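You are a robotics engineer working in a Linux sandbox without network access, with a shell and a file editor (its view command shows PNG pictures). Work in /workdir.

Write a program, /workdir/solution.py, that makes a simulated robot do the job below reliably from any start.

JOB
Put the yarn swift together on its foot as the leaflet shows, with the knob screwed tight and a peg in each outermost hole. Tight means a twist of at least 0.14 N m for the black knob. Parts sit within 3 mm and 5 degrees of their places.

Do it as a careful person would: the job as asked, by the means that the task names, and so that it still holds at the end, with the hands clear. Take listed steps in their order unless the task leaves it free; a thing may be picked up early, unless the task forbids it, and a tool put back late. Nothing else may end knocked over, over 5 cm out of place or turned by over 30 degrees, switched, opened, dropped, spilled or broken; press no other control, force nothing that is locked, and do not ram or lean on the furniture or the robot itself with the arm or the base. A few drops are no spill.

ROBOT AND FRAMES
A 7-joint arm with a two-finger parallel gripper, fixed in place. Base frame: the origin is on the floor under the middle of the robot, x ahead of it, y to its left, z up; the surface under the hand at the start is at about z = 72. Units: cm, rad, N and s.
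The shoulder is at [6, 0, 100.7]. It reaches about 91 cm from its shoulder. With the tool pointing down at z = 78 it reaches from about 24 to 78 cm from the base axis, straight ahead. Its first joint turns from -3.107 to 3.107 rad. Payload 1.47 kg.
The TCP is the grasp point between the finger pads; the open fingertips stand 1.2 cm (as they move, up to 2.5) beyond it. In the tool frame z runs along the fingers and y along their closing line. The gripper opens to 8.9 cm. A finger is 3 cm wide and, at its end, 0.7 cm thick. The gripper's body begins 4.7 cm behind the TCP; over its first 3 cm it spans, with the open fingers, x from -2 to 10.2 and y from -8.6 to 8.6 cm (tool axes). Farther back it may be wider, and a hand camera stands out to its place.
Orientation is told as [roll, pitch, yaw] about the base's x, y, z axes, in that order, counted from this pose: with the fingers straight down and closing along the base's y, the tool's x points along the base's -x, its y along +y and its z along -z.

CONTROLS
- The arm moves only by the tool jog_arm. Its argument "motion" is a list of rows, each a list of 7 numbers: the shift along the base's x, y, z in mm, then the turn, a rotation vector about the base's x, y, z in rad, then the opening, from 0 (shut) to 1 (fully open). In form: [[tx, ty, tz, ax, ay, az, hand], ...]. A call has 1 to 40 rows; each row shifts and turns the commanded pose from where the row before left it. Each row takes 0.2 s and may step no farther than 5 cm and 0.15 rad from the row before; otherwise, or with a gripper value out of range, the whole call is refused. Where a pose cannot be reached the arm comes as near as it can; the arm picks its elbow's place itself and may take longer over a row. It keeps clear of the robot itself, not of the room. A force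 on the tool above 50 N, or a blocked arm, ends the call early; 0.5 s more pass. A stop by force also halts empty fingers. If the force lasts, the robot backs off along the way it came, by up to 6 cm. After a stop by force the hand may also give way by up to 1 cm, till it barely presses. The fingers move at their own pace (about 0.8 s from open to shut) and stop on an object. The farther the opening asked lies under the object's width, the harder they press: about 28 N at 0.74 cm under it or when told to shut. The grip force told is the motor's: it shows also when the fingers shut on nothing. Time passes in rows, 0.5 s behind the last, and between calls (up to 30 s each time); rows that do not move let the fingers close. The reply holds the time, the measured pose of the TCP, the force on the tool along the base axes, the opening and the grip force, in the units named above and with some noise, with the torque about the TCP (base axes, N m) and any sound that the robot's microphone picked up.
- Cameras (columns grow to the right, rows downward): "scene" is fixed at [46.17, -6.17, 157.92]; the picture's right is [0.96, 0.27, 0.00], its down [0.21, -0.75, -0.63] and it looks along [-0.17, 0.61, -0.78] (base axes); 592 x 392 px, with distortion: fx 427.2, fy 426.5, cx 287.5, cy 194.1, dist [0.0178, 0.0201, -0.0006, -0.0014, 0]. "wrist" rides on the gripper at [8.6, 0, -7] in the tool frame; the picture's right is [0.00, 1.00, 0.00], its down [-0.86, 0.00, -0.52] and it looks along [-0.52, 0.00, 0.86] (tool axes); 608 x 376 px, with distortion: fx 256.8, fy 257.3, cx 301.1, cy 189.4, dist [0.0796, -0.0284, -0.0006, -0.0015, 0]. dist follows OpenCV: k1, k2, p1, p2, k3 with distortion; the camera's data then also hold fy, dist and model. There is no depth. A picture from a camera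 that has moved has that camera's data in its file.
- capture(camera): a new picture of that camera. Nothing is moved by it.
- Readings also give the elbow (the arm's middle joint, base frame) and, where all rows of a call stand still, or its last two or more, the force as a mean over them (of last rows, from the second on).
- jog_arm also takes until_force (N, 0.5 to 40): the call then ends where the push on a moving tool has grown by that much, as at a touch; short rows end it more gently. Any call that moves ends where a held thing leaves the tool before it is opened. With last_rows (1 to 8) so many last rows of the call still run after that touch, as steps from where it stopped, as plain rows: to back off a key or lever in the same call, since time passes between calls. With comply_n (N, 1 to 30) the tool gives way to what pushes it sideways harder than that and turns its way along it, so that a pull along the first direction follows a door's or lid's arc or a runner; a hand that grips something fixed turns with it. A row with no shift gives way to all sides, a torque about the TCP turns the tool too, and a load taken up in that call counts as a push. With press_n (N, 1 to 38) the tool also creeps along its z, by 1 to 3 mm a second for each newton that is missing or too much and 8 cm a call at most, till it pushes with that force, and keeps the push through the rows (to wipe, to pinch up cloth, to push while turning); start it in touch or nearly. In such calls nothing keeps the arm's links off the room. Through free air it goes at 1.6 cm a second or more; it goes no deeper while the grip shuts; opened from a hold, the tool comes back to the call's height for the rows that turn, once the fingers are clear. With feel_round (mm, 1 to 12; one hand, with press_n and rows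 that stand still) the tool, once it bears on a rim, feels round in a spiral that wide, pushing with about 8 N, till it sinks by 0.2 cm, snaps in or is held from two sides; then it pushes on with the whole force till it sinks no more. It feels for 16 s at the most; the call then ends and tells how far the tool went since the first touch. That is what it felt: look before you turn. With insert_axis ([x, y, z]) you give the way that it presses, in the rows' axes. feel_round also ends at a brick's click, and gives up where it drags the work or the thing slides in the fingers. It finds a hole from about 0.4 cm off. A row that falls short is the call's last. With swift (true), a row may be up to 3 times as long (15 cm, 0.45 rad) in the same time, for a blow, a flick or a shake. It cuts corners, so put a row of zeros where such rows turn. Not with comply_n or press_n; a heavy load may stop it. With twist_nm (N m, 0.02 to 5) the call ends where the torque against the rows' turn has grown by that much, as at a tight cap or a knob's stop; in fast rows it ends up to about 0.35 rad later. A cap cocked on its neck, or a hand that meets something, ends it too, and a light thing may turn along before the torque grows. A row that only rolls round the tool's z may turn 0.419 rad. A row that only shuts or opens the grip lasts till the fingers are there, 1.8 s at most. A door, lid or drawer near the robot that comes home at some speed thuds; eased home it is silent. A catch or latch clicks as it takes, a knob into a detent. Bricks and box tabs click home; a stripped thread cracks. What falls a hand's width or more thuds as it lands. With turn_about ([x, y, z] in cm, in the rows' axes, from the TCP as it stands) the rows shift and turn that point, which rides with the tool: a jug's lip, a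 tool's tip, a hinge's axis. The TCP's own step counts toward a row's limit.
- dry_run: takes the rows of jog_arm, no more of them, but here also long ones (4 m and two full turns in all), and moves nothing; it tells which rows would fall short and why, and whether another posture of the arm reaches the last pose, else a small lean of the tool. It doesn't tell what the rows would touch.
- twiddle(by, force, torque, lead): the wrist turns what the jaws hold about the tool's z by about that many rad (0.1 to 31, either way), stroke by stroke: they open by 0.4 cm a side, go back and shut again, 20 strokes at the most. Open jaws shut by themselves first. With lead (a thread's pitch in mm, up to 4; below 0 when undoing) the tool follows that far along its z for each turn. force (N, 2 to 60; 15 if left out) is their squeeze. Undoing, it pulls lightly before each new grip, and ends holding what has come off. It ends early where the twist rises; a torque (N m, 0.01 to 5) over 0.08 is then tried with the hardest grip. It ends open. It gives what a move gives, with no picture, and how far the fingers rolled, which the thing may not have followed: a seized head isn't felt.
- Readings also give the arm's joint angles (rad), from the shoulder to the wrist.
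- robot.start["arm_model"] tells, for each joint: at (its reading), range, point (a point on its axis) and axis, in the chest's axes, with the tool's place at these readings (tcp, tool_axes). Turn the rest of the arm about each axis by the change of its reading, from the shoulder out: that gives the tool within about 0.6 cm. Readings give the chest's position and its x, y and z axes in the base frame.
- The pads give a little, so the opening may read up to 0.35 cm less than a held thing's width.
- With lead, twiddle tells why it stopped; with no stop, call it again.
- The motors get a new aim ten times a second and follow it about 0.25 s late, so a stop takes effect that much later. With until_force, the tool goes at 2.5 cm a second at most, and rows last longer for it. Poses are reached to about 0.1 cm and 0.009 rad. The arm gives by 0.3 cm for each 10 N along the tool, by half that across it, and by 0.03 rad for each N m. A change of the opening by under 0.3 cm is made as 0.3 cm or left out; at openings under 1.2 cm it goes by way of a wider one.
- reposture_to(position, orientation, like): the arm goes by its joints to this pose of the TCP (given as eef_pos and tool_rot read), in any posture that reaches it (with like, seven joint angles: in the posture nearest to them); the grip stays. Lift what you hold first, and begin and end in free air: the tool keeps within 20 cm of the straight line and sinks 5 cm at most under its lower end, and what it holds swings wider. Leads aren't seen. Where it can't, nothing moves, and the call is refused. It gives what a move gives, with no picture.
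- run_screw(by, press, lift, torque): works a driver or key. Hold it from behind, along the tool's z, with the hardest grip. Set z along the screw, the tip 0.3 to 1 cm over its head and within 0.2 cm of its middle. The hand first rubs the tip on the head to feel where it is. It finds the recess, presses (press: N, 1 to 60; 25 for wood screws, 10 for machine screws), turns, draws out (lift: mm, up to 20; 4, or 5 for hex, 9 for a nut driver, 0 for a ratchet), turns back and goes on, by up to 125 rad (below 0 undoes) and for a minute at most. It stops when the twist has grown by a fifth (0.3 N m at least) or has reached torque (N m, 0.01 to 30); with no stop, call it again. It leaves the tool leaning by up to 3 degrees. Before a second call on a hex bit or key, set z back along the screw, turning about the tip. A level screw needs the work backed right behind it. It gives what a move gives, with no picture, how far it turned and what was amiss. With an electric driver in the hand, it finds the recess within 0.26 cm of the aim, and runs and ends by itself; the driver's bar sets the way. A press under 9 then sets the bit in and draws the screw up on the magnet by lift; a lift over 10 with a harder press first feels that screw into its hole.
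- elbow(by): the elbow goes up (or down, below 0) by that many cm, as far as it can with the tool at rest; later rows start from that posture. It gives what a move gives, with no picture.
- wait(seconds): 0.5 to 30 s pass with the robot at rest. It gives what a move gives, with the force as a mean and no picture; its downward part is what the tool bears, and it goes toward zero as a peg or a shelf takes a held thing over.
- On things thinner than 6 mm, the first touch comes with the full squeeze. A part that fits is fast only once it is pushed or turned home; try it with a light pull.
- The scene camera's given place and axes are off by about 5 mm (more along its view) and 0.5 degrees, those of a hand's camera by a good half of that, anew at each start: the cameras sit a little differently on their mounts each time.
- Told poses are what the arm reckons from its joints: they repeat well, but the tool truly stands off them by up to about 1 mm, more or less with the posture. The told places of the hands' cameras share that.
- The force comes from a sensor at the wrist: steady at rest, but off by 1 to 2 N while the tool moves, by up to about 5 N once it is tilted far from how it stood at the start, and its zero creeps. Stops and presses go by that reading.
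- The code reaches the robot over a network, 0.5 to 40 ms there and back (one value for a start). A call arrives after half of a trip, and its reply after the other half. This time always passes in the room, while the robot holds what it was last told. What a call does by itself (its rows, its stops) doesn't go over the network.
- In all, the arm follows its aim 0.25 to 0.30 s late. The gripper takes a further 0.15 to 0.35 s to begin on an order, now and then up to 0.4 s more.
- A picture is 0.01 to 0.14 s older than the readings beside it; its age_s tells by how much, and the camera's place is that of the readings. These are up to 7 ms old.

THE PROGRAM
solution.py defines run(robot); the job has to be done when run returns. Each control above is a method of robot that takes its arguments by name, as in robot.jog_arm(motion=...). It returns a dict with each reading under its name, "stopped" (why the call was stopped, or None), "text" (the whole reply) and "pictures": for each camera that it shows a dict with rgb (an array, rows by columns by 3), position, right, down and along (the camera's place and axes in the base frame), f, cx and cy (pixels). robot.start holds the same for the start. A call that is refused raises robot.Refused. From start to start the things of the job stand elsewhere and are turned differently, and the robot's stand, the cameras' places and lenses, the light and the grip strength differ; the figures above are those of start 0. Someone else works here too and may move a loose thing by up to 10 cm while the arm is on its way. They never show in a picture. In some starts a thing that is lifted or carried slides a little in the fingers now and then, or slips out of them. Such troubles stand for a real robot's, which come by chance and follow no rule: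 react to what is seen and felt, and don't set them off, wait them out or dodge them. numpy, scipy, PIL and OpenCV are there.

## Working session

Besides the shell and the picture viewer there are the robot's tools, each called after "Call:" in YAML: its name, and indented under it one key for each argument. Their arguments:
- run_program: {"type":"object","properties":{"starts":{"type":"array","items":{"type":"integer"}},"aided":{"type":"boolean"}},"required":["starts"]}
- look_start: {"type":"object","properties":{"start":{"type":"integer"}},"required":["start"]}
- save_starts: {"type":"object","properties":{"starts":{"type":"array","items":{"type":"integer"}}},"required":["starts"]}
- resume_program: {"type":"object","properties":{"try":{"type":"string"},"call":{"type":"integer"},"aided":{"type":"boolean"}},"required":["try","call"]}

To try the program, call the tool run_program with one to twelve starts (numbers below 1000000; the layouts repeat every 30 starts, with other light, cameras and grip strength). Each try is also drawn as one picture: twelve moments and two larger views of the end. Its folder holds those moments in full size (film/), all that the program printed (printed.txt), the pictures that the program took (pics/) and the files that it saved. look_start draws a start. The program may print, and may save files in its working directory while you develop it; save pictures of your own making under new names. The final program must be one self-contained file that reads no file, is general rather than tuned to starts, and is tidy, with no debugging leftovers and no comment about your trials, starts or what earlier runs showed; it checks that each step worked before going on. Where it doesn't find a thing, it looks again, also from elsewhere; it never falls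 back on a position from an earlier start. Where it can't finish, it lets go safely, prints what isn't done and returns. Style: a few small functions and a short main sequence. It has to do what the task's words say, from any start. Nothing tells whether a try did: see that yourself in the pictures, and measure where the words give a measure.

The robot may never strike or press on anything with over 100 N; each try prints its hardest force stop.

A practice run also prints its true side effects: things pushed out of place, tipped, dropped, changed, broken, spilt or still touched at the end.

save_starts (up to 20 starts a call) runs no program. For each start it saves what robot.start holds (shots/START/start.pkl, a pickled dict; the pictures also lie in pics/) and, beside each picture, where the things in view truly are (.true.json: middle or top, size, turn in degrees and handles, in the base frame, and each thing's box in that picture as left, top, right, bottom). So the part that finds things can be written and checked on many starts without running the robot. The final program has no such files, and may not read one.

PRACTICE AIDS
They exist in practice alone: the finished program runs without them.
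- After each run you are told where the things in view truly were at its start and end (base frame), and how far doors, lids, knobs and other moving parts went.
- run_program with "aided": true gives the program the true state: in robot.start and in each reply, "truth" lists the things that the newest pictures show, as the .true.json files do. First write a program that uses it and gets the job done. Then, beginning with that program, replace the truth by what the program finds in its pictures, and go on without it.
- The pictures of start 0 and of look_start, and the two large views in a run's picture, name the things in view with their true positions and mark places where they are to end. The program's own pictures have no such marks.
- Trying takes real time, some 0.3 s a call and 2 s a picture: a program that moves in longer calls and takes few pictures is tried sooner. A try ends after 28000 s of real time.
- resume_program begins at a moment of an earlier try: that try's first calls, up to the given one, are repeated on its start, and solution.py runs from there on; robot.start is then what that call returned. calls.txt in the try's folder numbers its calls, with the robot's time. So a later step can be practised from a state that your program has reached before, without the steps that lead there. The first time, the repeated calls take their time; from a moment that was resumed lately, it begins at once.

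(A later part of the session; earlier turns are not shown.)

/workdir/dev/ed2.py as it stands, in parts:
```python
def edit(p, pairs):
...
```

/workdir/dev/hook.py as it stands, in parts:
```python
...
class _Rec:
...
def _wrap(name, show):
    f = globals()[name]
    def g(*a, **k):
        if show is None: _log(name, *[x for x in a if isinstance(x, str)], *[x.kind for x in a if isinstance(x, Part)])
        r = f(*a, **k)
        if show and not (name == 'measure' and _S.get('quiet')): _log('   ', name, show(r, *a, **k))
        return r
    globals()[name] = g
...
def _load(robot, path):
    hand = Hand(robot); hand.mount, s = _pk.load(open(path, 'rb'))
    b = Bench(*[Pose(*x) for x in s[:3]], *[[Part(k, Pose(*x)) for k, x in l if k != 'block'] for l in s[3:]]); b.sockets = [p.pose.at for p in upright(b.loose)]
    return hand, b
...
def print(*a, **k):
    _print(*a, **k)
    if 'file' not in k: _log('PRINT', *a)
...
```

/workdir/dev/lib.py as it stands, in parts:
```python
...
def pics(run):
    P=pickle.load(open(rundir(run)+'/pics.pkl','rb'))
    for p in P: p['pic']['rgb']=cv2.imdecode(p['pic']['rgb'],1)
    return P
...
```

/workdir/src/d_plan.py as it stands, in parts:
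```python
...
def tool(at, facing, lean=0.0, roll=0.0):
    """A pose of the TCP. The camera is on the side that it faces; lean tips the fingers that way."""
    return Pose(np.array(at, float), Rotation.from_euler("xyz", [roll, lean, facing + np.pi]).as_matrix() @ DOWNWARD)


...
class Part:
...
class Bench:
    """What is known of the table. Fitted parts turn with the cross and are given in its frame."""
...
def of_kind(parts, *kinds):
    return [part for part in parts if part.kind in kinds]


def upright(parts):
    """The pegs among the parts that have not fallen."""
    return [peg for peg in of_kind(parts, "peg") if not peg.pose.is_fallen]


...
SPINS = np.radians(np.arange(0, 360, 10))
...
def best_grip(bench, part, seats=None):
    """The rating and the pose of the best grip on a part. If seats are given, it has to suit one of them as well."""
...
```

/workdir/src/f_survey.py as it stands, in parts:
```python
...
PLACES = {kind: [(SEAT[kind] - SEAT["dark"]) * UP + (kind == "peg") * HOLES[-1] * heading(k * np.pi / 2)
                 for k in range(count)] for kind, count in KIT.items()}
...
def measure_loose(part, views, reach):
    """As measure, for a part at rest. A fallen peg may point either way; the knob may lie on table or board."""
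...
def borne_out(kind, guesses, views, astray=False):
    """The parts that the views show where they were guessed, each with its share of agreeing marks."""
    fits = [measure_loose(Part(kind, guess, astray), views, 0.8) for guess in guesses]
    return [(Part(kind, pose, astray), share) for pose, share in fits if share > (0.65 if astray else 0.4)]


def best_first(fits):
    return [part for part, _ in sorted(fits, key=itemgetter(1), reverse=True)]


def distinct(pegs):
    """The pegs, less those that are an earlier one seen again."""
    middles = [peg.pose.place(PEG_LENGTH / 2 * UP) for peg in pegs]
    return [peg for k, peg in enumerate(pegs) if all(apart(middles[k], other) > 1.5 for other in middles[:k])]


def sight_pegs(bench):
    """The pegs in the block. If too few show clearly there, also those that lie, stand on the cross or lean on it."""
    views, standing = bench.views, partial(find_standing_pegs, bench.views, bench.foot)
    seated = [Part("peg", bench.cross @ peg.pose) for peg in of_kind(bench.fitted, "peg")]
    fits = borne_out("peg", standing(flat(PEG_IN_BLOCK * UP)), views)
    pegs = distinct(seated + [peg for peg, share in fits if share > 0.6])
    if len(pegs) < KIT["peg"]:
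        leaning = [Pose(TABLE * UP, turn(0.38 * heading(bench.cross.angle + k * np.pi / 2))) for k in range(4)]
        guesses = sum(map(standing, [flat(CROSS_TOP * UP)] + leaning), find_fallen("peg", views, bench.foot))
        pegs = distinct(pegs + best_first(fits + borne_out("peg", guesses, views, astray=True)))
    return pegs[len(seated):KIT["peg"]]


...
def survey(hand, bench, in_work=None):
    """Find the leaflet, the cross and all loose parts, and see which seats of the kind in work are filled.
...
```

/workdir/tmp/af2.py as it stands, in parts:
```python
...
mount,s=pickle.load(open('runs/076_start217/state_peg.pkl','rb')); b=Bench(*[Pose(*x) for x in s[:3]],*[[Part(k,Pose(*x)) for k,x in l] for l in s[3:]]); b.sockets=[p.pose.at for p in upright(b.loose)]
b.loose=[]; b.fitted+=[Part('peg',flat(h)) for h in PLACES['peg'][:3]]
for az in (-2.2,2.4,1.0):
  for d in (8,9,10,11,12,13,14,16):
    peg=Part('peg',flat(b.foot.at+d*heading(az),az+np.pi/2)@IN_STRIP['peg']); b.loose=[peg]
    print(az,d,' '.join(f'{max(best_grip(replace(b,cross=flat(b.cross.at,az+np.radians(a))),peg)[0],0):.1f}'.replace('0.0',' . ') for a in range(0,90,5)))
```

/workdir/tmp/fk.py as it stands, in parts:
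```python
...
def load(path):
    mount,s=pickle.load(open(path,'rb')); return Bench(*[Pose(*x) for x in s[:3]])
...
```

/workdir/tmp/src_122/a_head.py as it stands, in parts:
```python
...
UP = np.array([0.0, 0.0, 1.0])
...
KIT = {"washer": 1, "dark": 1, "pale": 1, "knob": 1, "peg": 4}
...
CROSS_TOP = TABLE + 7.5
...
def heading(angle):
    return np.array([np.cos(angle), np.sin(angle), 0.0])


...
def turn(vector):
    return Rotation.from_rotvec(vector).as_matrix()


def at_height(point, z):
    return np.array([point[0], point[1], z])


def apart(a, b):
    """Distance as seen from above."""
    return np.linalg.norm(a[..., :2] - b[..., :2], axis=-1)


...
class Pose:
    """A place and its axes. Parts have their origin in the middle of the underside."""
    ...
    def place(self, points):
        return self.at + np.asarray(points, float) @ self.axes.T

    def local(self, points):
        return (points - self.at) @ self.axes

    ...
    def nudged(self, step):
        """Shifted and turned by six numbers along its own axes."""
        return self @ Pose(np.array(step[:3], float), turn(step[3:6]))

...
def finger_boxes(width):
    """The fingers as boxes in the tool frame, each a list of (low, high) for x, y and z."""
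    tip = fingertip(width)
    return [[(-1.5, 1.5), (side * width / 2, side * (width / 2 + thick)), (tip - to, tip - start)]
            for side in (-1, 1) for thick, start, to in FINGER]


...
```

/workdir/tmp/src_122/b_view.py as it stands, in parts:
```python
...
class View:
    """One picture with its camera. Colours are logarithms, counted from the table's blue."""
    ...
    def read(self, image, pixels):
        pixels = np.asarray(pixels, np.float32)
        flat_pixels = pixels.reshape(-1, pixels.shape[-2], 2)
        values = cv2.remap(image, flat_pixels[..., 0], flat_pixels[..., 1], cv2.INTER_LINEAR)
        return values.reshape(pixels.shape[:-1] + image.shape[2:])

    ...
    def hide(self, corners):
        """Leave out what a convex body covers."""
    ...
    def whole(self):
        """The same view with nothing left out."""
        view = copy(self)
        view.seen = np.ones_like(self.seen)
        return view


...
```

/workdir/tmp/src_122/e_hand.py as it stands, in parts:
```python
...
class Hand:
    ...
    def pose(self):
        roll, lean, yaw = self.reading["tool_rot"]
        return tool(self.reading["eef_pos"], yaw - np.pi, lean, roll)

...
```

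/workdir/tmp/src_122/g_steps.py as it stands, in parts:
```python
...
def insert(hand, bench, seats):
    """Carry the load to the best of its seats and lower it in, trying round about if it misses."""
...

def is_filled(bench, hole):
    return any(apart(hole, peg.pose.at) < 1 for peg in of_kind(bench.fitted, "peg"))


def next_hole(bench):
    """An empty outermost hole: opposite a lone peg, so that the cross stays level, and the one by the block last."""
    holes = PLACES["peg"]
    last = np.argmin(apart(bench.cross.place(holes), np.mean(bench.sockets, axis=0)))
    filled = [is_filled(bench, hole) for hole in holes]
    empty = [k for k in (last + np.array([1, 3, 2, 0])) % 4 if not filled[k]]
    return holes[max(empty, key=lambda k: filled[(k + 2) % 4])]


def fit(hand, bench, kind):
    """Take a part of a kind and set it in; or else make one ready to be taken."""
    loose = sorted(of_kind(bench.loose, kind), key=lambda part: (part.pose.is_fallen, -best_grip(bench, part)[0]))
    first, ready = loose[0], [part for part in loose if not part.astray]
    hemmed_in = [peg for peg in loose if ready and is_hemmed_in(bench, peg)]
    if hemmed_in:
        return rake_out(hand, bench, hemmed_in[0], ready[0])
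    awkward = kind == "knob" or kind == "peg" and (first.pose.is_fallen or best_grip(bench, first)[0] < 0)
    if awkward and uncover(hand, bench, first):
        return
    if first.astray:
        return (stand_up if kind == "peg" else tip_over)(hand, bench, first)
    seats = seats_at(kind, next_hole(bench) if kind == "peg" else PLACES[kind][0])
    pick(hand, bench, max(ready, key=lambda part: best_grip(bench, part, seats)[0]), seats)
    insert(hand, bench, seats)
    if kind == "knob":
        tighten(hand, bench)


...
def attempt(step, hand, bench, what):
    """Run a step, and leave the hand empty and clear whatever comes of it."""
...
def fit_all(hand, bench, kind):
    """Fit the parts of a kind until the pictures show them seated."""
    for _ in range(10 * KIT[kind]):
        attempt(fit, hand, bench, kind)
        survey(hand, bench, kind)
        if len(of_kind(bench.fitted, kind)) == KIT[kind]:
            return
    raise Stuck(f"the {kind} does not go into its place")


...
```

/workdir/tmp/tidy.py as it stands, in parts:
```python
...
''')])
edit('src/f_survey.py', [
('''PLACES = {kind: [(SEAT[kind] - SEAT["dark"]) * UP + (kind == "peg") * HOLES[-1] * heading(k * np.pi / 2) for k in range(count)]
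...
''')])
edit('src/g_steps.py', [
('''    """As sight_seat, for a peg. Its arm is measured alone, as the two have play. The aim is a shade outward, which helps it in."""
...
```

```bash
cd /workdir; cat dev/q.sh; dev/q.sh 124_start409 | cut -c1-200 | head -120
```

```text
#!/bin/bash
grep 'PRINT\|^stand_up\|^rake\|swing_cross\|thud\|drop_in False\|sight peg\|TOUCH\|Error\|DROPPED' /workdir/runs/$1/log.txt | sed 's/stopped in row [0-9]*: //; s/  */ /g; s/jog_arm //; s/\] \[[^]]*\] ;/]/g' | uniq | cut -c1-110 | tail -${2:-40}
rake_out peg peg
PRINT the hand did not get where it should; looking again
 sight peg [60.67 31.18 72.5 ] [47.01 25.81 72.89] ASTRAY t90 [-0.02 -0.05 -0.04] ; [55.65 39.05 72.85] ASTRAY
rake_out peg peg
PRINT the hand did not get where it should; looking again
 sight peg [60.65 31.19 72.5 ] [44.46 56.15 72.86] ASTRAY t90 [ 0. -0.07 -0.04] ; [47.01 25.81 73. ] ASTRAY t9
rake_out peg peg
PRINT the hand did not get where it should; looking again
 sight peg [60.67 31.16 72.5 ] [44.45 56.15 72.85] ASTRAY t90 [-0. -0.07 -0.05] ; [46.96 25.8 72.8 ] ASTRAY t9
rake_out peg peg
PRINT the hand did not get where it should; looking again
 sight peg [60.68 31.19 72.5 ] [44.49 56.16 72.85] ASTRAY t90 [ 0.03 -0.06 -0.02] ; [55.67 39.07 72.78] ASTRAY
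rake_out peg peg
PRINT the hand did not get where it should; looking again
 sight peg [60.66 31.18 72.5 ] [44.47 56.15 72.79] ASTRAY t90 [ 0.01 -0.06 -0.09] ; [46.98 25.78 72.86] ASTRAY
rake_out peg peg
PRINT the hand did not get where it should; looking again
 sight peg [60.69 31.17 72.5 ] [44.47 56.19 72.83] ASTRAY t90 [ 0.01 -0.03 -0.05] ; [46.98 25.8 72.79] ASTRAY 
rake_out peg peg
PRINT the hand did not get where it should; looking again
 sight peg [60.67 31.19 72.5 ] [44.48 56.17 72.81] ASTRAY t90 [ 0.02 -0.04 -0.07] ; [47.01 25.83 72.93] ASTRAY
rake_out peg peg
PRINT the hand did not get where it should; looking again
 sight peg [60.68 31.18 72.5 ] [44.49 56.17 72.8 ] ASTRAY t90 [ 0.03 -0.05 -0.09] ; [47.03 25.79 72.98] ASTRAY
rake_out peg peg
PRINT the hand did not get where it should; looking again
 sight peg [60.64 31.2 72.5 ] [44.46 56.14 72.88] ASTRAY t90 [-0. -0.07 -0.01] ; [46.98 25.79 72.88] ASTRAY t9
rake_out peg peg
PRINT the hand did not get where it should; looking again
 sight peg [60.67 31.17 72.5 ] [47.01 25.8 72.89] ASTRAY t90 [-0.03 -0.06 -0.02] ; [44.46 56.15 72.85] ASTRAY 
rake_out peg peg
PRINT the hand did not get where it should; looking again
 sight peg [60.68 31.2 72.5 ] [44.47 56.17 72.83] ASTRAY t90 [ 0. -0.05 -0.05] ; [46.99 25.82 72.81] ASTRAY t9
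rake_out peg peg
PRINT the hand did not get where it should; looking again
 sight peg [60.69 31.18 72.5 ] [44.46 56.19 72.86] ASTRAY t90 [-0. -0.03 -0.03] ; [47.02 25.81 72.85] ASTRAY t
rake_out peg peg
PRINT the hand did not get where it should; looking again
 sight peg [60.68 31.18 72.5 ] [44.48 56.17 72.83] ASTRAY t90 [ 0.01 -0.04 -0.06] ; [47. 25.81 72.89] ASTRAY t
PRINT the peg does not go into its place
```

View /workdir/runs/124_start409/film.png

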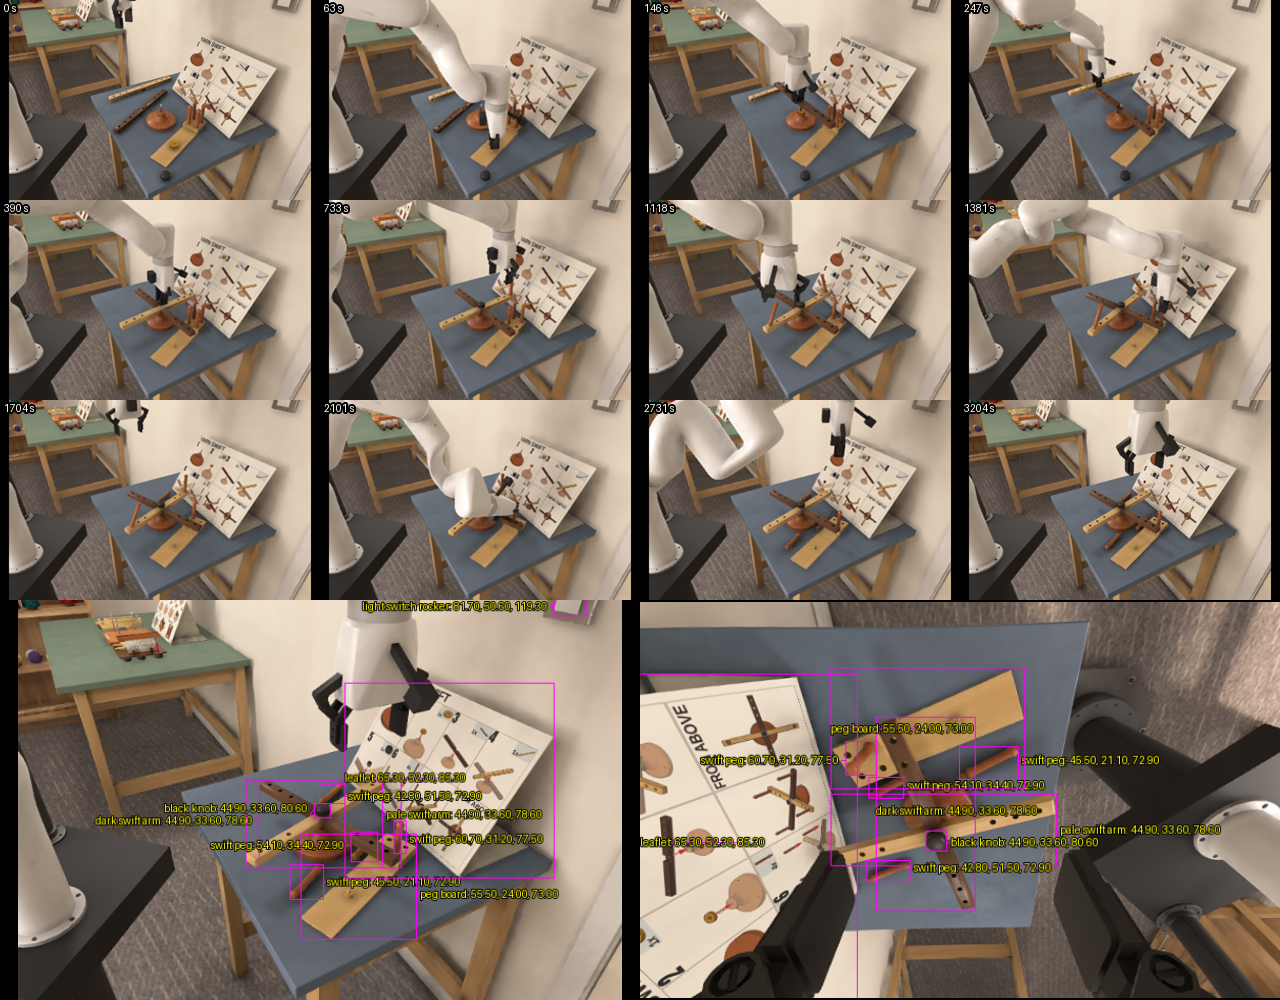

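```bash
cd /workdir && dev/q.sh 124_start409 400 | head -90; tail -1 runs/124_start409/log.txt
```

```text
 sight peg [61.56 35.53 72.5 ] [58.04 37.01 72.5 ]
 sight peg [58. 37.03 72.5 ] [61.54 35.57 72.5 ]
 sight peg [54.47 46.81 79.77] ASTRAY t10 [-0.15 0.03 1. ] ; [63.61 38.54 72.04] ASTRAY t18 [ 0.78 3.79 -0.71]
 sight peg [58.11 37.03 72.5 ] [61.56 35.55 72.5 ]
PRINT the peg has slid in the fingers; looking again
 sight peg [61.62 35.51 72.5 ] [58.08 36.99 72.5 ]
 sight peg [58. 37.04 72.5 ] [61.58 35.54 72.5 ]
 sight peg
 sight peg [58.04 37.04 72.5 ] [61.59 35.57 72.5 ]
PRINT the peg has slid in the fingers; looking again
 sight peg [61.62 35.58 72.5 ] [58.04 36.99 72.5 ]
 sight peg [57.99 37.03 72.5 ] [61.57 35.62 72.5 ]
 sight peg
 sight peg [58.05 37.02 72.5 ] [61.62 35.61 72.5 ]
 drop_in False
PRINT the peg has slid in the fingers; looking again
 [191] t=1219.5 [61.58, 35.5, 82.61] F [0.1, -1.2, 1.1] w 1.68 TOUCH 
 [192] t=1220.7 [61.58, 35.51, 82.62] F [0.2, -1.2, 1.2] w 1.73 TOUCH 
 [193] t=1221.9 [61.58, 35.5, 82.62] F [0.2, -1.1, 1.4] w 1.73 TOUCH 
 sight peg [61.42 35.47 72.5 ] [58.01 36.98 72.5 ]
 sight peg [58. 36.98 72.5 ] [61.39 35.47 72.5 ]
 sight peg
 sight peg [57.96 36.96 72.5 ] [61.37 35.46 72.5 ]
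PRINT the peg has slid in the fingers; looking again
 [262] t=1380.9 [61.57, 35.53, 82.31] F [0.5, -1.0, 0.7] w 1.73 TOUCH 
 sight peg [57.97 36.97 72.5 ] [61.46 35.47 72.5 ]
 sight peg [57.97 36.98 72.5 ] [61.46 35.45 72.5 ]
 sight peg
 sight peg [57.97 36.98 72.5 ] [61.45 35.46 72.5 ]
PRINT the peg has slid in the fingers; looking again
 sight peg [61.48 35.46 72.5 ] [57.95 36.94 72.5 ] [43.71 56.46 72.97] ASTRAY t90 [ 0.06 -0.06 0.08] ;
 sight peg [61.53 35.43 72.5 ] [58. 36.91 72.5 ] [43.88 56.42 72.77] ASTRAY t89 [ 0.14 -0.07 -0.06] ;
 sight peg [43.75 56.41 72.91] ASTRAY t90 [ 0.09 -0.11 0.01] ;
 sight peg [57.99 36.93 72.5 ] [61.52 35.44 72.5 ] [43.75 56.43 73.05] ASTRAY t90 [ 0.09 -0.09 0.11] ;
 sight peg [58.01 36.93 72.5 ] [43.76 56.44 72.97] ASTRAY t90 [ 0.12 -0.08 0.08] ;
 sight peg [57.98 36.97 72.5 ] [43.81 56.49 72.88] ASTRAY t90 [ 0.12 -0.02 -0.01] ;
 sight peg [43.71 56.42 72.87] ASTRAY t90 [ 0.05 -0.1 -0.01] ;
 sight peg [57.98 36.95 72.5 ] [43.72 56.45 72.93] ASTRAY t90 [ 0.06 -0.06 0.02] ;
PRINT the peg has slid in the fingers; looking again
 sight peg [58.07 36.88 72.5 ] [34.94 21.32 72.85] ASTRAY t90 [ 0.02 -0.07 -0.01] ; [44.56 56.18 72.98] ASTRAY
 sight peg [58.02 36.9 72.5 ] [34.97 21.42 72.95] ASTRAY t90 [0.02 0.01 0.04] ; [44.56 56.17 72.88] ASTRAY t89
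 sight peg [34.93 21.31 72.82] ASTRAY t90 [-0. -0.09 -0.05] ; [44.53 56.16 73. ] ASTRAY t90 [ 0.08 -0.06 0.08]
 sight peg [35.01 21.43 72.98] ASTRAY t90 [0.05 0. 0.06] ; [44.59 56.19 72.89] ASTRAY t90 [ 0.1 -0.02 0.03] ; 
stand_up peg
 sight peg [35.39 47.27 72.93] ASTRAY t90 [ 0.02 -0.03 0.01] ; [44.51 56.16 72.99] ASTRAY t90 [ 0.06 -0.06 0.0
 sight peg [35.3 47.31 72.99] ASTRAY t91 [-0.04 0.03 0.02] ; [44.52 56.16 72.87] ASTRAY t90 [ 0.04 -0.05 0.01]
stand_up peg
 sight peg [58.11 36.86 72.5 ] [44.52 56.13 73.05] ASTRAY t91 [ 0.07 -0.09 0.09] ;
 sight peg [58.11 36.9 72.5 ] [44.55 56.2 72.89] ASTRAY t90 [ 0.06 -0.01 0.02] ; [47.64 45.39 71.78] ASTRAY t8
PRINT the peg has slid in the fingers; looking again
 sight peg [58.15 36.88 72.5 ] [44.52 56.16 73.03] ASTRAY t90 [ 0.07 -0.06 0.1 ] ;
 sight peg [58.15 36.91 72.5 ] [44.57 56.16 72.92] ASTRAY t90 [ 0.09 -0.05 0.04] ; [47.67 45.37 71.92] ASTRAY 
PRINT the peg has slid in the fingers; looking again
 sight peg [58.25 36.87 72.5 ] [44.57 56.14 73.05] ASTRAY t91 [ 0.11 -0.08 0.09] ;
 sight peg [58.23 36.89 72.5 ] [44.57 56.17 72.95] ASTRAY t90 [ 0.08 -0.04 0.08] ; [47.64 45.39 71.91] ASTRAY 
 [698] t=2390.6 [39.29, 18.52, 88.23] F [-1.0, -1.6, 1.6] w 1.68 ['heard: thud'] 
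 sight peg [47.05 25.81 72.97] ASTRAY t90 [ 0.03 -0.06 0.04] ; [55.74 39.08 72.9 ] ASTRAY t90 [ 0.04 -0.05 0.0
 sight peg [47.03 25.83 72.96] ASTRAY t90 [ 0.02 -0.04 0.04] ; [55.67 39.18 73.07] ASTRAY t91 [-0.01 0.03 0.08
stand_up peg
 [738] t=2487.1 [58.48, 31.18, 84.12] F [-0.6, -2.0, 2.6] w 1.68 TOUCH 
 [739] t=2488.2 [58.52, 31.19, 84.12] F [-0.1, -1.7, 2.5] w 1.68 TOUCH 
 [743] t=2494.7 [58.6, 31.25, 84.15] F [-0.4, -1.6, 2.3] w 1.68 TOUCH 
 [744] t=2495.8 [58.59, 31.24, 84.15] F [-0.1, -1.5, 2.0] w 1.73 TOUCH 
 [757] t=2535.9 [58.39, 31.02, 83.84] F [-0.4, -1.8, 2.1] w 1.68 TOUCH 
 [758] t=2537.0 [58.39, 31.02, 83.84] F [-0.3, -1.7, 1.7] w 1.68 TOUCH 
 [765] t=2549.1 [58.38, 31.04, 83.85] F [-0.8, -1.6, 2.0] w 1.68 TOUCH 
 [766] t=2550.2 [58.37, 31.03, 83.84] F [-0.5, -1.7, 1.9] w 1.68 TOUCH 
 sight peg [60.69 31.15 72.5 ] [44.48 56.15 72.85] ASTRAY t90 [ 0.02 -0.06 -0.06] ; [47.01 25.82 72.91] ASTRAY
rake_out peg peg
PRINT the hand did not get where it should; looking again
 sight peg [60.68 31.16 72.5 ] [44.48 56.14 72.87] ASTRAY t90 [ 0.01 -0.08 -0.01] ; [46.98 25.79 72.83] ASTRAY
rake_out peg peg
PRINT the hand did not get where it should; looking again
 sight peg [60.67 31.16 72.5 ] [44.47 56.15 72.82] ASTRAY t90 [ 0.01 -0.07 -0.08] ; [47. 25.78 72.9 ] ASTRAY t
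rake_out peg peg
PRINT the hand did not get where it should; looking again
 sight peg [60.68 31.18 72.5 ] [44.48 56.17 72.87] ASTRAY t90 [ 0.02 -0.04 -0.04] ; [47.03 25.82 72.95] ASTRAY
rake_out peg peg
PRINT the hand did not get where it should; looking again
 sight peg [60.68 31.16 72.5 ] [44.48 56.16 72.8 ] ASTRAY t90 [ 0.02 -0.06 -0.06] ; [47.02 25.83 72.89] ASTRAY
rake_out peg peg
PRINT the hand did not get where it should; looking again
 sight peg [60.64 31.19 72.5 ] [44.47 56.16 72.87] ASTRAY t90 [ 0. -0.06 -0.02] ; [46.98 25.8 72.87] ASTRAY t9
rake_out peg peg
PRINT the hand did not get where it should; looking again
 sight peg [60.68 31.17 72.5 ] [44.48 56.17 72.79] ASTRAY t90 [ 0.02 -0.05 -0.1 ] ; [47. 25.79 72.88] ASTRAY t
rake_out peg peg
PRINT the hand did not get where it should; looking again
 sight peg [60.68 31.17 72.5 ] [44.48 56.16 72.86] ASTRAY t90 [ 0.02 -0.05 -0.03] ; [47.01 25.81 72.88] ASTRAY
rake_out peg peg
real 1764 cpu 380 calls 1066 pics 292
```

```bash
cd /workdir && grep -n -m1 -B22 -A3 "did not get where" runs/124_start409/log.txt | cut -c1-190; grep -n "pegs \[" runs/124_start409/log.txt | cut -c1-170 | head -40
```

```text
1143-    let_go peg [60.17 32.28 72.63] F [-0.3, -1.4, 2.0]
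1144-survey peg
1145-  [772] elbow t=2564.6 [58.41, 31.27, 105.98] F [-0.4, -1.7, 1.8] w 8.88    
1146-  [774] pic 211 [28.17, 45.34, 106.0] [0.004, 0.002, -0.808]
1147-  [775] elbow t=2570.0 [28.19, 45.32, 105.99] F [-0.1, -1.3, 1.5] w 8.88    
1148-  [777] pic 212 [44.26, 37.07, 105.96] [0.002, 0.115, -2.373]
1149-  [778] elbow t=2574.6 [44.25, 37.07, 105.96] F [-0.1, -1.6, 1.5] w 8.88    
1150-  [780] pic 213 [55.18, 18.39, 105.91] [-0.003, 0.005, 2.332]
1151-    find_cross [151.]
1152-    measure foot [44.91 33.52 72.  ] ang 0.0 tilt 0.0 moved [-0.05 -0.05  0.  ] share 0.60 views 3 
1153-    measure cross [44.93 33.53 77.7 ] ang 150.9 tilt 0.0 moved [0.02 0.01 0.  ] share 0.79 views 3 | err [ 0.03 -0.07  0.  ] truetilt 0
1154-    measure peg [30.81 41.85 77.95] ang 150.9 tilt 0.5 moved [ 0.04  0.44 -0.05] share 0.14 views 3 | err [-12.    -9.7   10.05] truetilt 90
1155-    is_seated False peg
1156-    measure peg [37.28 19.35 78.34] ang 150.9 tilt 0.4 moved [ 0.23 -0.02  0.34] share 0.08 views 3 | err [-8.25 -1.73 10.44] truetilt 90
1157-    is_seated False peg
1158-    measure peg [59.54 26.11 78.19] ang 150.9 tilt 0.6 moved [0.46 0.46 0.19] share 0.12 views 3 | err [-1.18 -5.15  5.69] truetilt 0
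1159-    is_seated False peg
1160-    measure peg [52.46 47.89 78.06] ang 150.9 tilt 0.5 moved [-0.35  0.21  0.06] share 0.20 views 3 | err [ 9.7  -3.62 10.16] truetilt 90
1161-    is_seated False peg
1162-    sight peg [60.69 31.15 72.5 ]  [-0.01 -0.05  0.  ] ; [44.48 56.15 72.85] ASTRAY t90  [ 0.02 -0.06 -0.06] ; [47.01 25.82 72.91] ASTRAY t90  [-0.01 -0.05 -0.02] ; [55.67 39.08 72.83] 
1163-rake_out peg peg
1164-pick peg
1165:PRINT the hand did not get where it should; looking again
1166-survey peg
1167-  [783] elbow t=2588.8 [56.87, 33.26, 106.25] F [-0.3, -1.5, 1.5] w 8.88    
1168-  [785] pic 214 [28.32, 45.29, 106.07] [-0.005, 0.0, -0.808]
173:      peg at [0.02 0.   1.88] face -90 arms [[77.7, 79.5], [77.7, 79.5]] pegs [(84.9, 3), (83.6, 16), (83.7, 21)]
279:      peg at [-1.33  0.71  1.89] face -85 arms [[77.7, 79.5], [77.7, 79.5]] pegs [(84.9, 0), (83.6, 19), (83.6, 22)]
280:      peg at [-0.02 -0.01  1.89] face -90 arms [[77.7, 79.5], [77.7, 79.5]] pegs [(84.9, 0), (83.6, 19), (83.6, 22)]
284:      peg at [-1.32  0.72  0.92] face -85 arms [[77.7, 79.5], [77.0, 80.3]] pegs [(83.9, 0), (83.0, 17), (84.3, 25)]
285:      peg at [-0.01 -0.    0.92] face -90 arms [[77.7, 79.5], [77.0, 80.3]] pegs [(83.9, 0), (83.0, 17), (84.3, 25)]
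295:      peg at [0.01 0.01 1.94] face -90 arms [[77.7, 79.5], [77.7, 79.5]] pegs [(84.9, 0), (83.6, 19), (83.6, 24)]
299:      peg at [ 0.01 -0.    0.89] face -90 arms [[77.7, 79.5], [77.0, 80.4]] pegs [(83.9, 0), (83.0, 17), (84.3, 26)]
408:      peg at [-0.02 -0.08  1.87] face -91 arms [[77.7, 79.5], [77.6, 79.6]] pegs [(85.0, 5), (83.2, 33), (83.7, 25)]
517:      peg at [ 1.17 -0.31  1.88] face -94 arms [[77.7, 79.5], [77.7, 79.5]] pegs [(84.9, 3), (72.9, 90), (83.6, 25)]
518:      peg at [0.01 0.01 1.88] face -90 arms [[77.7, 79.5], [77.7, 79.5]] pegs [(84.9, 3), (72.9, 90), (83.6, 25)]
623:      peg at [ 2.29 -0.93  1.94] face -99 arms [[77.7, 79.5], [77.7, 79.5]] pegs [(85.0, 0), (72.9, 90), (83.6, 25)]
624:      peg at [ 1.13 -0.61  1.94] face -95 arms [[77.7, 79.5], [77.7, 79.5]] pegs [(85.0, 0), (72.9, 90), (83.6, 25)]
625:      peg at [ 0.02 -0.01  1.94] face -90 arms [[77.7, 79.5], [77.7, 79.5]] pegs [(85.0, 0), (72.9, 90), (83.6, 25)]
629:      peg at [ 2.29 -0.91  0.92] face -99 arms [[77.7, 79.5], [77.7, 79.5]] pegs [(83.9, 0), (72.9, 90), (83.6, 25)]
630:      peg at [ 1.13 -0.59  0.92] face -95 arms [[77.7, 79.5], [77.7, 79.5]] pegs [(83.9, 0), (72.9, 90), (83.6, 25)]
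631:      peg at [0.02 0.01 0.92] face -90 arms [[77.7, 79.5], [77.7, 79.5]] pegs [(83.9, 0), (72.9, 90), (83.6, 25)]
635:      peg at [ 2.27 -0.91  0.66] face -99 arms [[77.7, 79.5], [77.7, 79.5]] pegs [(83.7, 0), (72.9, 90), (83.6, 25)]
636:      peg at [ 1.11 -0.59  0.66] face -95 arms [[77.7, 79.5], [77.7, 79.5]] pegs [(83.7, 0), (72.9, 90), (83.6, 25)]
637:      peg at [-0.    0.01  0.66] face -90 arms [[77.7, 79.5], [77.7, 79.5]] pegs [(83.7, 0), (72.9, 90), (83.6, 25)]
641:      peg at [ 2.3  -0.93  0.04] face -99 arms [[77.7, 79.5], [77.7, 79.5]] pegs [(83.0, 0), (72.9, 90), (83.6, 25)]
642:      peg at [ 1.14 -0.61  0.04] face -95 arms [[77.7, 79.5], [77.7, 79.5]] pegs [(83.0, 0), (72.9, 90), (83.6, 25)]
643:      peg at [ 0.03 -0.01  0.04] face -90 arms [[77.7, 79.5], [77.7, 79.5]] pegs [(83.0, 0), (72.9, 90), (83.6, 25)]
790:      peg at [-0.03 -0.    1.92] face -90 arms [[77.7, 79.5], [77.7, 79.5]] pegs [(73.8, 75), (84.9, 1), (72.9, 90), (72.9, 90)]
794:      peg at [-0.01 -0.01  1.01] face -90 arms [[77.7, 79.5], [77.7, 79.5]] pegs [(73.8, 75), (84.0, 1), (72.9, 90), (72.9, 90)]
798:      peg at [-0.    0.01  0.55] face -90 arms [[77.7, 79.5], [77.7, 79.5]] pegs [(73.8, 75), (83.6, 1), (72.9, 90), (72.9, 90)]
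802:      peg at [-0.01  0.03  0.05] face -90 arms [[77.7, 79.5], [77.7, 79.5]] pegs [(73.8, 75), (83.1, 1), (72.9, 90), (72.9, 90)]
1050:      peg at [ 0.02 -0.01  1.91] face 90 arms [[77.7, 79.5], [77.7, 79.5]] pegs [(73.8, 75), (83.0, 0), (72.9, 90), (85.0, 0)]
1054:      peg at [-0.02 -0.01  1.06] face 90 arms [[77.7, 79.5], [77.7, 79.5]] pegs [(73.8, 75), (83.0, 0), (72.9, 90), (84.1, 0)]
1058:      peg at [-0.03  0.02  0.49] face 90 arms [[77.7, 79.5], [77.7, 79.5]] pegs [(73.8, 75), (83.0, 0), (72.9, 90), (83.6, 0)]
1062:      peg at [-0.    0.03  0.08] face 90 arms [[77.7, 79.5], [77.7, 79.5]] pegs [(73.8, 75), (83.0, 0), (72.9, 90), (83.1, 0)]
```

```bash
cd /workdir && cp -r src tmp/src_124 && python3 - <<'EOF'
import sys; sys.path.insert(0,'dev')
from ed2 import edit
edit('src/f_survey.py', [
('''def sight_pegs(bench):
    """The pegs in the block. If too few show clearly there, also those that lie, stand on the cross or lean on it."""
''', '''def is_filled(bench, hole):
    """Whether a peg sits in a hole of the cross, or sticks in it askew."""
    pegs = [peg.pose.at for peg in of_kind(bench.fitted, "peg")]
    pegs += [bench.cross.local(peg.pose.at) for peg in upright(bench.loose) if peg.astray]
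    return any(apart(hole, peg) < 1 for peg in pegs)


def askew(bench):
    """The ways in which a peg may stick in an outermost hole where none is seated."""
    rims = [at_height(bench.cross.place(hole), CROSS_TOP) for hole in PLACES["peg"]
            if not is_filled(replace(bench, loose=[]), hole)]
    return [Pose(rim, turn(0.3 * heading(angle))).nudged([0, 0, -0.6, 0, 0, 0]) for rim in rims for angle in SPINS[::4]]


def sight_pegs(bench):
    """The pegs in the block. If too few show there, also those that lie, lean on the cross, stand or stick on it."""
'''),
('''        pegs = distinct(pegs + best_first(fits + borne_out("peg", guesses, views, astray=True)))
''', '''        pegs = distinct(pegs + best_first(fits + borne_out("peg", guesses + askew(bench), views, astray=True)))
'''),
])
edit('src/g_steps.py', [
(('def is_filled(', 'def next_hole('), ''),
('''    loose = sorted(of_kind(bench.loose, kind), key=lambda part: (part.pose.is_fallen, -best_grip(bench, part)[0]))
''', '''    loose = sorted(of_kind(bench.loose, kind),
                   key=lambda part: (part.pose.is_fallen, -best_grip(bench, part)[0] * (10 if part.astray else 1)))
'''),
('for _ in range(10 * KIT[kind]):', 'for _ in range(5 * KIT[kind] + 6):'),
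])
EOF
awk 'length>120{print FILENAME": "FNR}' src/*.py
cat src/*.py > tmp/cur.py; cat > tmp/ask.py <<'EOF'
import sys,pickle,time,re; sys.path.insert(0,'tmp')
from cur import *
from multiprocessing import Pool
def job(a):
    run,state,first=a
    P=pickle.load(open(f'runs/{run}/pics.pkl','rb')); mount,s=pickle.load(open(state,'rb'))
    b=Bench(*[Pose(*x) for x in s[:3]], *[[Part(k,Pose(*x)) for k,x in l if k!='block'] for l in s[3:]]); b.sockets=[p.pose.at for p in upright(b.loose)]
    V=[]
    for p in P[first:first+3]:
        v=View({**p['pic'],'rgb':cv2.imdecode(p['pic']['rgb'],1)},mount); r=p['reading']; ro,le,ya=r['tool_rot']; t=tool(r['eef_pos'],ya-np.pi,le,ro)
        for box in finger_boxes(r['gripper_width']): v.hide(t.place(list(product(*box))))
        V.append(v)
    import cur
    cur.overviews=lambda *a:[copy(v) for v in V]
    t=time.time()
    class Once(Exception): pass
    n=[0]
    def ov(*a):
        n[0]+=1
        if n[0]>1: raise Once
        return V
    cur.overviews=ov
    try: survey(None,b,'peg')
    except Once: pass
    T=[x for p in P[first:first+3] for x in p['truth'] if x['name']=='swift peg']
    out=f'{run} {first} t={time.time()-t:.1f} fitted {len(of_kind(b.fitted,"peg"))}'
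    for p in of_kind(b.loose,'peg'):
        c=p.pose.place(5*UP); x=min(T,key=lambda x:np.linalg.norm(c-x['centre']))
        out+=f'\n    {c.round(1)} astray {p.astray} tilt {np.degrees(p.pose.tilt):.0f} true {x["tilt"]} err {(c-x["centre"]).round(2)} grip {best_grip(b,p)[0]:.2f}'
    return out
def firsts(run):
    L=open(f'runs/{run}/log.txt').read()
    return [int(x) for x in re.findall(r'survey peg\n(?:  \[\d+\] elbow.*\n)?  \[\d+\] pic (\d+)',L)]
J=[('122_start409','runs/122_start409/state_peg.pkl',k) for k in firsts('122_start409')[-3:]]+[('124_start409','runs/122_start409/state_peg.pkl',k) for k in firsts('124_start409')[:6]]
with Pool(4) as p:
    for o in p.map(job,J): print(o)
EOF
timeout 200 python3 tmp/ask.py; sed -n 1,22p runs/124_start409/log.txt | cut -c1-150
```

```text
122_start409 90 t=21.1 fitted 1
    [61.6 35.5 77.5] astray False tilt 0 true 0 err [ 0.11 -0.09  0.  ] grip 1.13
    [58.1 37.  77.5] astray False tilt 0 true 0 err [0.05 0.02 0.  ] grip 1.13
122_start409 101 t=18.0 fitted 2
    [58.1 37.  77.5] astray False tilt 0 true 0 err [0.06 0.03 0.  ] grip 1.19
122_start409 112 t=10.9 fitted 3
124_start409 0 t=21.9 fitted 1
    [61.6 35.5 77.5] astray False tilt 0 true 0 err [ 0.06 -0.07  0.  ] grip 1.13
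    [58.  37.  77.5] astray False tilt 0 true 0 err [0.04 0.01 0.  ] grip 1.12
124_start409 17 t=22.6 fitted 0
    [61.6 35.5 77.5] astray False tilt 0 true 0 err [ 0.02 -0.09  0.  ] grip 1.13
    [58.1 37.  77.5] astray False tilt 0 true 0 err [ 0.08 -0.01  0.  ] grip 1.13
    [36.7 21.5 83.6] astray True tilt 21 true 21 err [-0.12  0.2  -0.05] grip 0.90
124_start409 35 t=18.0 fitted 0
    [61.6 35.6 77.5] astray False tilt 0 true 0 err [ 0.02 -0.02  0.  ] grip 1.15
    [58.  37.  77.5] astray False tilt 0 true 0 err [ 0.04 -0.01  0.  ] grip 1.14
    [37.6 21.  83.6] astray True tilt 21 true 21 err [-0.28  0.3  -0.1 ] grip 0.89
    [51.8 47.5 83.8] astray True tilt 16 true 16 err [ 0.05 -0.02  0.25] grip 0.91
124_start409 58 t=21.9 fitted 0
    [61.4 35.5 77.5] astray False tilt 0 true 0 err [ 0.02 -0.03  0.  ] grip 1.13
    [58.  37.  77.5] astray False tilt 0 true 0 err [ 0.01 -0.02  0.  ] grip 1.12
    [48.8 48.3 83.6] astray True tilt 21 true 19 err [ 0.25 -0.04 -0.02] grip 0.86
    [40.7 19.8 83.6] astray True tilt 23 true 24 err [ 0.03 -0.03 -0.04] grip 0.82
124_start409 76 t=20.4 fitted 0
    [58.  37.  77.5] astray False tilt 0 true 0 err [-0.03 -0.03  0.  ] grip 1.12
    [61.5 35.5 77.5] astray False tilt 0 true 0 err [-0.04 -0.03  0.  ] grip 1.13
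    [39.9 20.  83.5] astray True tilt 24 true 24 err [ 0.03 -0.12 -0.07] grip 0.81
124_start409 94 t=12.6 fitted 0
    [61.5 35.5 77.5] astray False tilt 0 true 0 err [-0.02 -0.04  0.  ] grip 1.13
    [57.9 36.9 77.5] astray False tilt 0 true 0 err [-0.05 -0.06  0.  ] grip 1.12
    [42.1 51.7 73. ] astray True tilt 90 true 90 err [ 0.06 -0.06  0.08] grip 1.17
    [38.8 20.5 83.6] astray True tilt 24 true 25 err [ 0.08 -0.1  -0.02] grip 0.81
survey peg
  [2] pic 0 [28.34, 45.33, 106.02] [0.0, 0.0, -0.806]
  [4] pic 1 [44.31, 36.96, 106.02] [-0.002, 0.117, -2.381]
  [6] pic 2 [55.19, 18.55, 106.03] [-0.002, -0.002, 2.339]
    find_cross [143.]
    measure foot [44.96 33.52 72.  ] ang 0.0 tilt 0.0 moved [ 0.01 -0.05  0.  ] share 0.62 views 3 
    measure cross [44.99 33.51 77.7 ] ang 142.9 tilt 0.0 moved [ 0.02 -0.01  0.  ] share 0.68 views 3 | err [0.09 0.01 0.  ] truetilt 0
    measure peg [32.02 43.46 78.13] ang 142.9 tilt 0.3 moved [-0.05  0.17  0.13] share 0.10 views 3 | err [-21.78  -3.47  -0.57] truetilt 16
    is_seated False peg
    measure peg [35.04 20.81 78.01] ang 142.9 tilt 0.2 moved [-0.17  0.22  0.01] share 0.94 views 3 | err [ 0.13 -0.01  0.01] truetilt 0
    is_seated True peg
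    measure peg [58.04 23.69 78.88] ang 142.9 tilt 0.3 moved [ 0.14 -0.05  0.88] share 0.10 views 3 | err [ -3.49 -11.91   6.38] truetilt 0
    is_seated False peg
    measure peg [54.69 46.59 78.16] ang 142.9 tilt 0.2 moved [-0.07  0.16  0.16] share 0.51 views 3 | err [ 0.9  -0.32 -0.54] truetilt 16
    is_seated False peg
    sight peg [61.56 35.53 72.5 ]  [ 0.06 -0.07  0.  ] ; [58.04 37.01 72.5 ]  [0.04 0.01 0.  ] ;
  [9] pic 3 [24.58, 31.71, 94.99] [0.006, 0.003, -0.11]
  [12] pic 4 [42.09, 35.89, 105.98] [-0.007, 0.119, -1.675]
  [15] pic 5 [62.3, 28.58, 95.04] [-0.003, -0.002, 3.035]
    find_cross [143.]
    measure foot [44.94 33.54 72.  ] ang 0.0 tilt 0.0 moved [-0.01 -0.03  0.  ] share 0.55 views 3 
    measure cross [44.95 33.54 77.7 ] ang 142.9 tilt 0.0 moved [ 0.01 -0.01  0.  ] share 0.65 views 3 | err [0.05 0.04 0.  ] truetilt 0
```

```bash
cd /workdir && python3 - <<'EOF'
import sys; sys.path.insert(0,'dev')
from ed2 import edit
edit('src/f_survey.py', [
('''        pegs = distinct(pegs + best_first(fits + borne_out("peg", guesses + askew(bench), views, astray=True)))
''', '''        fits += borne_out("peg", askew(bench), [view.whole() for view in views], astray=True)
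        pegs = distinct(pegs + best_first(fits + borne_out("peg", guesses, views, astray=True)))
'''),
])
EOF
cat src/*.py > tmp/cur.py; nproc; timeout 200 python3 tmp/ask.py | grep -v "astray False"
cat > tmp/add2.py <<'EOF'
def _run(robot):
    hand, bench = _load(robot, '/workdir/runs/122_start409/state_peg.pkl')
    try:
        survey(hand, bench, 'peg')
        for i in range(2):
            attempt(fit, hand, bench, 'peg'); survey(hand, bench, 'peg')
            print(len(of_kind(bench.fitted, 'peg')), [(p.pose.at.round(1), p.astray) for p in of_kind(bench.loose, 'peg')])
    except Stuck as s: print(s)
_wrap('rake_out', None)
EOF
cat tmp/wraps.py >> tmp/add2.py; dev/build.sh dev tmp/add2.py
```

```text
2
122_start409 90 t=23.9 fitted 1
122_start409 101 t=21.3 fitted 2
122_start409 112 t=13.3 fitted 3
124_start409 0 t=24.3 fitted 1
124_start409 17 t=28.3 fitted 0
    [36.9 21.3 83.7] astray True tilt 20 true 21 err [ 0.09  0.   -0.05] grip 0.89
124_start409 35 t=24.8 fitted 0
    [37.9 20.7 83.6] astray True tilt 21 true 21 err [ 0.01  0.03 -0.06] grip 0.87
124_start409 58 t=23.9 fitted 0
    [40.8 19.7 83.6] astray True tilt 24 true 24 err [ 0.08 -0.05  0.01] grip 0.81
    [48.7 48.3 83.6] astray True tilt 19 true 19 err [ 0.05 -0.03 -0.01] grip 0.90
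124_start409 76 t=23.2 fitted 0
    [39.9 20.  83.5] astray True tilt 24 true 24 err [-0.01 -0.08 -0.08] grip 0.81
124_start409 94 t=16.1 fitted 0
    [42.1 51.7 73. ] astray True tilt 90 true 90 err [ 0.06 -0.06  0.08] grip 1.17
    [38.7 20.5 83.6] astray True tilt 24 true 25 err [ 0.05 -0.05  0.  ] grip 0.82
1699 solution.py
```

```bash
cd /workdir && python3 - <<'EOF'
s=open('tmp/ask.py').read()
s=s.replace("    return out\n","""    b.loose=[]
    W=[v.whole() for v in V]
    for name,vs in (('whole',W),('hid',V)):
      R=[measure_loose(Part('peg',g,True),vs,0.8) for g in askew(b) if apart(g.at,np.array([54.,46.,0]))<3]
      for p,sh in sorted(R,key=lambda r:-r[1])[:3]:
        c=p.place(5*UP); x=min(T,key=lambda x:np.linalg.norm(c-x['centre']))
        out+=f'\\n      {name} share {sh:.2f} tilt {np.degrees(p.tilt):.0f} err {(c-x["centre"]).round(2)}'
    return out
""").replace("+[('124_start409','runs/122_start409/state_peg.pkl',k) for k in firsts('124_start409')[:6]]","[1:]").replace('Pool(4)','Pool(2)')
open('tmp/ask2.py','w').write(s)
EOF
timeout 100 python3 tmp/ask2.py | grep -v "astray False"; sed -n 140,235p src/b_view.py; python3 - <<'EOF'
import pickle,cv2,numpy as np
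P=pickle.load(open('runs/122_start409/pics.pkl','rb'))
cv2.imwrite('tmp/ask.png',np.vstack([cv2.imdecode(p['pic']['rgb'],1)[...,::-1] for p in P[112:115]]))
EOF
```

```text
122_start409 101 t=9.4 fitted 2
      whole share 0.58 tilt 16 err [ 0.01 -0.02  0.15]
      whole share 0.40 tilt 17 err [ 1.75 -0.03  0.2 ]
      whole share 0.34 tilt 15 err [0.4  0.27 0.32]
      hid share 0.40 tilt 17 err [ 0.08 -0.05 -0.02]
      hid share 0.00 tilt 17 err [ 1.02 -1.81  0.02]
      hid share 0.00 tilt 18 err [ 1.85 -1.36  0.02]
122_start409 112 t=7.1 fitted 3
      whole share 0.57 tilt 16 err [ 0.02 -0.05  0.14]
      whole share 0.37 tilt 18 err [ 1.76 -0.09  0.14]
      whole share 0.31 tilt 19 err [ 1.77 -1.37 -0.17]
      hid share 0.45 tilt 17 err [ 0.08 -0.08 -0.03]
      hid share 0.09 tilt 17 err [-0.31 -0.48  0.04]
      hid share 0.00 tilt 18 err [ 1.09 -1.83  0.04]
    for corners, pixels in hulls:
        side = np.roll(pixels, -1, 0) - pixels
        length = np.linalg.norm(side, axis=1) + 1e-6
        ends = np.cumsum(length)
        marks = np.linspace(0, ends[-1], int(np.clip(ends[-1] / 2, 12, 200)), endpoint=False)
        k = np.searchsorted(ends, marks, "right")
        share = 1 - ((ends[k] - marks) / length[k])[:, None]
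        free = [all(cv2.pointPolygonTest(other, tuple(pixel), True) < -0.5
                    for _, other in hulls if other is not pixels) for pixel in pixels[k] + share * side[k]]
        points.append((corners[k] + share * (np.roll(corners, -1, 0)[k] - corners[k]))[free])
        normals.append((side[k, ::-1] * [1, -1] / length[k, None])[free])
    return np.vstack(points), np.vstack(normals)


def outline_marks(view, kind, pose, reach):
    """Edges sought within reach of a part's outline. From afar they are told by the part's shade, then by any contrast.

    Rows hold the point, the normal, the pixel (nan where none is found) and whether the shade is right there.
    """
    points, normals = outline(view, kind, pose)
    if not len(points):
        return np.zeros((0, 8))
    pixels = view.project(pose.place(points))
    span = max(3.0, reach * view.focal[0] / np.linalg.norm(pose.at - view.camera.at))
    ticks = np.arange(-span, span, 0.25)
    lines = pixels[:, None] + ticks[:, None] * normals[:, None]
    name, least = OUTLINE_SHADE[kind]
    slopes = 4 * falling(view.read(view.shade(name), lines)) / least
    right_shade = slopes.max(1) > 1
    if reach < FINE:
        slopes = np.linalg.norm(falling(view.read(view.rgb, lines)), axis=2) * np.exp(-(ticks / span) ** 2)
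    offsets = np.where(slopes.max(1) > 1, steepest(slopes, ticks), np.nan)
    inside = np.all((pixels > span) & (pixels < np.array(view.seen.shape[::-1]) - span - 1), axis=1)
    marks = np.c_[points, normals, pixels + offsets[:, None] * normals, right_shade]
    return marks[inside & (view.read(view.seen, pixels) > 0.5)]


def centre_hole(view, point, axes):
    """The exact middle of the hole near a point, in the plane of axes; nan if it is not round."""
    rim = np.array([heading(a) for a in np.linspace(0, 2 * np.pi, 32, endpoint=False)])
    ticks = np.linspace(0.3, 0.75, 24)
    design = np.c_[rim[:, :2], np.ones(len(rim))]
    for _ in range(8):
        colours = view.read(view.rgb, view.project(point + (rim @ axes.T)[:, None] * ticks[:, None]))
        unlike_wood = np.linalg.norm(colours - colours[:, -2:].mean(1, keepdims=True), axis=-1)
        contrast = unlike_wood[:, :10].max(1) + 1e-6
        inside = ramp(np.maximum.accumulate(unlike_wood[:, ::-1], axis=1) / contrast[:, None], 0.3, 0.7)
        radii = ticks[0] + np.ptp(ticks) * inside.mean(1)
        weights = clear = np.minimum(contrast / (0.2 * colours[:, -1].mean() + 1), 1)
        for _ in range(3):
            circle = np.linalg.lstsq(design * weights[:, None], radii * weights, rcond=None)[0]
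            weights = clear / np.hypot(1, (design @ circle - radii) / 0.03)
        point = point + axes[:, :2] @ circle[:2]
    return point if weights.mean() > 0.45 and 0.38 < circle[2] < 0.56 else np.full(3, np.nan)


def hole_scores(view, grid, step):
    """How much each point of a grid looks like a dark hole in wood, and how light the wood is."""
    wood, timber, tone, seen = view.sample(["wood", "timber", "tone"], grid)
    around = ring_mean(wood, 0.65, 1.0, step)
    uneven = np.sqrt(np.abs(ring_mean(wood * wood, 0.65, 1.0, step) - around ** 2))
    score = around - ring_mean(wood, 0, 0.3, step) - uneven
    fits = (ring_mean(timber, 0.65, 1.0, step) > 0.4) & (ring_mean(seen, 0, 1.0, step) > 0.98)
    return score * fits, ring_mean(tone, 0.65, 1.0, step)


def hole_marks(view, kind, pose, reach=0.0):
    """The holes of an arm, in the form of outline_marks. With reach, the darkest spot that near is taken."""
    marks = []
    for hole in hole_points(kind):
        near, sight = pose.place(hole), view.camera.at - pose.place(hole)
        if (sight @ pose.axes[:, 2] < 0.55 * np.linalg.norm(sight) or np.linalg.norm(sight) > 52
                or view.sample([], pose.place(hole + floor_grid((0, 0), 0.6, 0.6, 0)))[0].min() < 1):
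            continue
        if reach:
            grid = pose.place(hole + floor_grid((0, 0), reach + 1.0, 0.1, 0.0))
            near = grid[10:-10, 10:-10].reshape(-1, 3)[hole_scores(view, grid, 0.1)[0][10:-10, 10:-10].argmax()]
        pixel = view.project(centre_hole(view, near, pose.axes))
        marks += [[*hole, *normal, *pixel, True] for normal in ((1, 0), (0, 1), (-1, 0), (0, -1))]
    return np.reshape(marks, (-1, 8))


def misfit(view, pose, marks, camera=None):
    """How many pixels each mark lies inside the part's outline."""
    return ((view.project(pose.place(marks[:, :3]), camera) - marks[:, 5:7]) * marks[:, 3:5]).sum(1)


def measure(kind, pose, views, slack, reach=0.8):
    """Fit a part to its edges and holes. slack gives how far each of its six freedoms may be off.

    Returns the pose and the share of the sought marks that agree with it.
    """
    scale, guess = np.r_[slack, 0.7], np.zeros(7)
    pivot = flat(PEG_HEAD * UP * (kind == "peg"))

    def moved(x):
```

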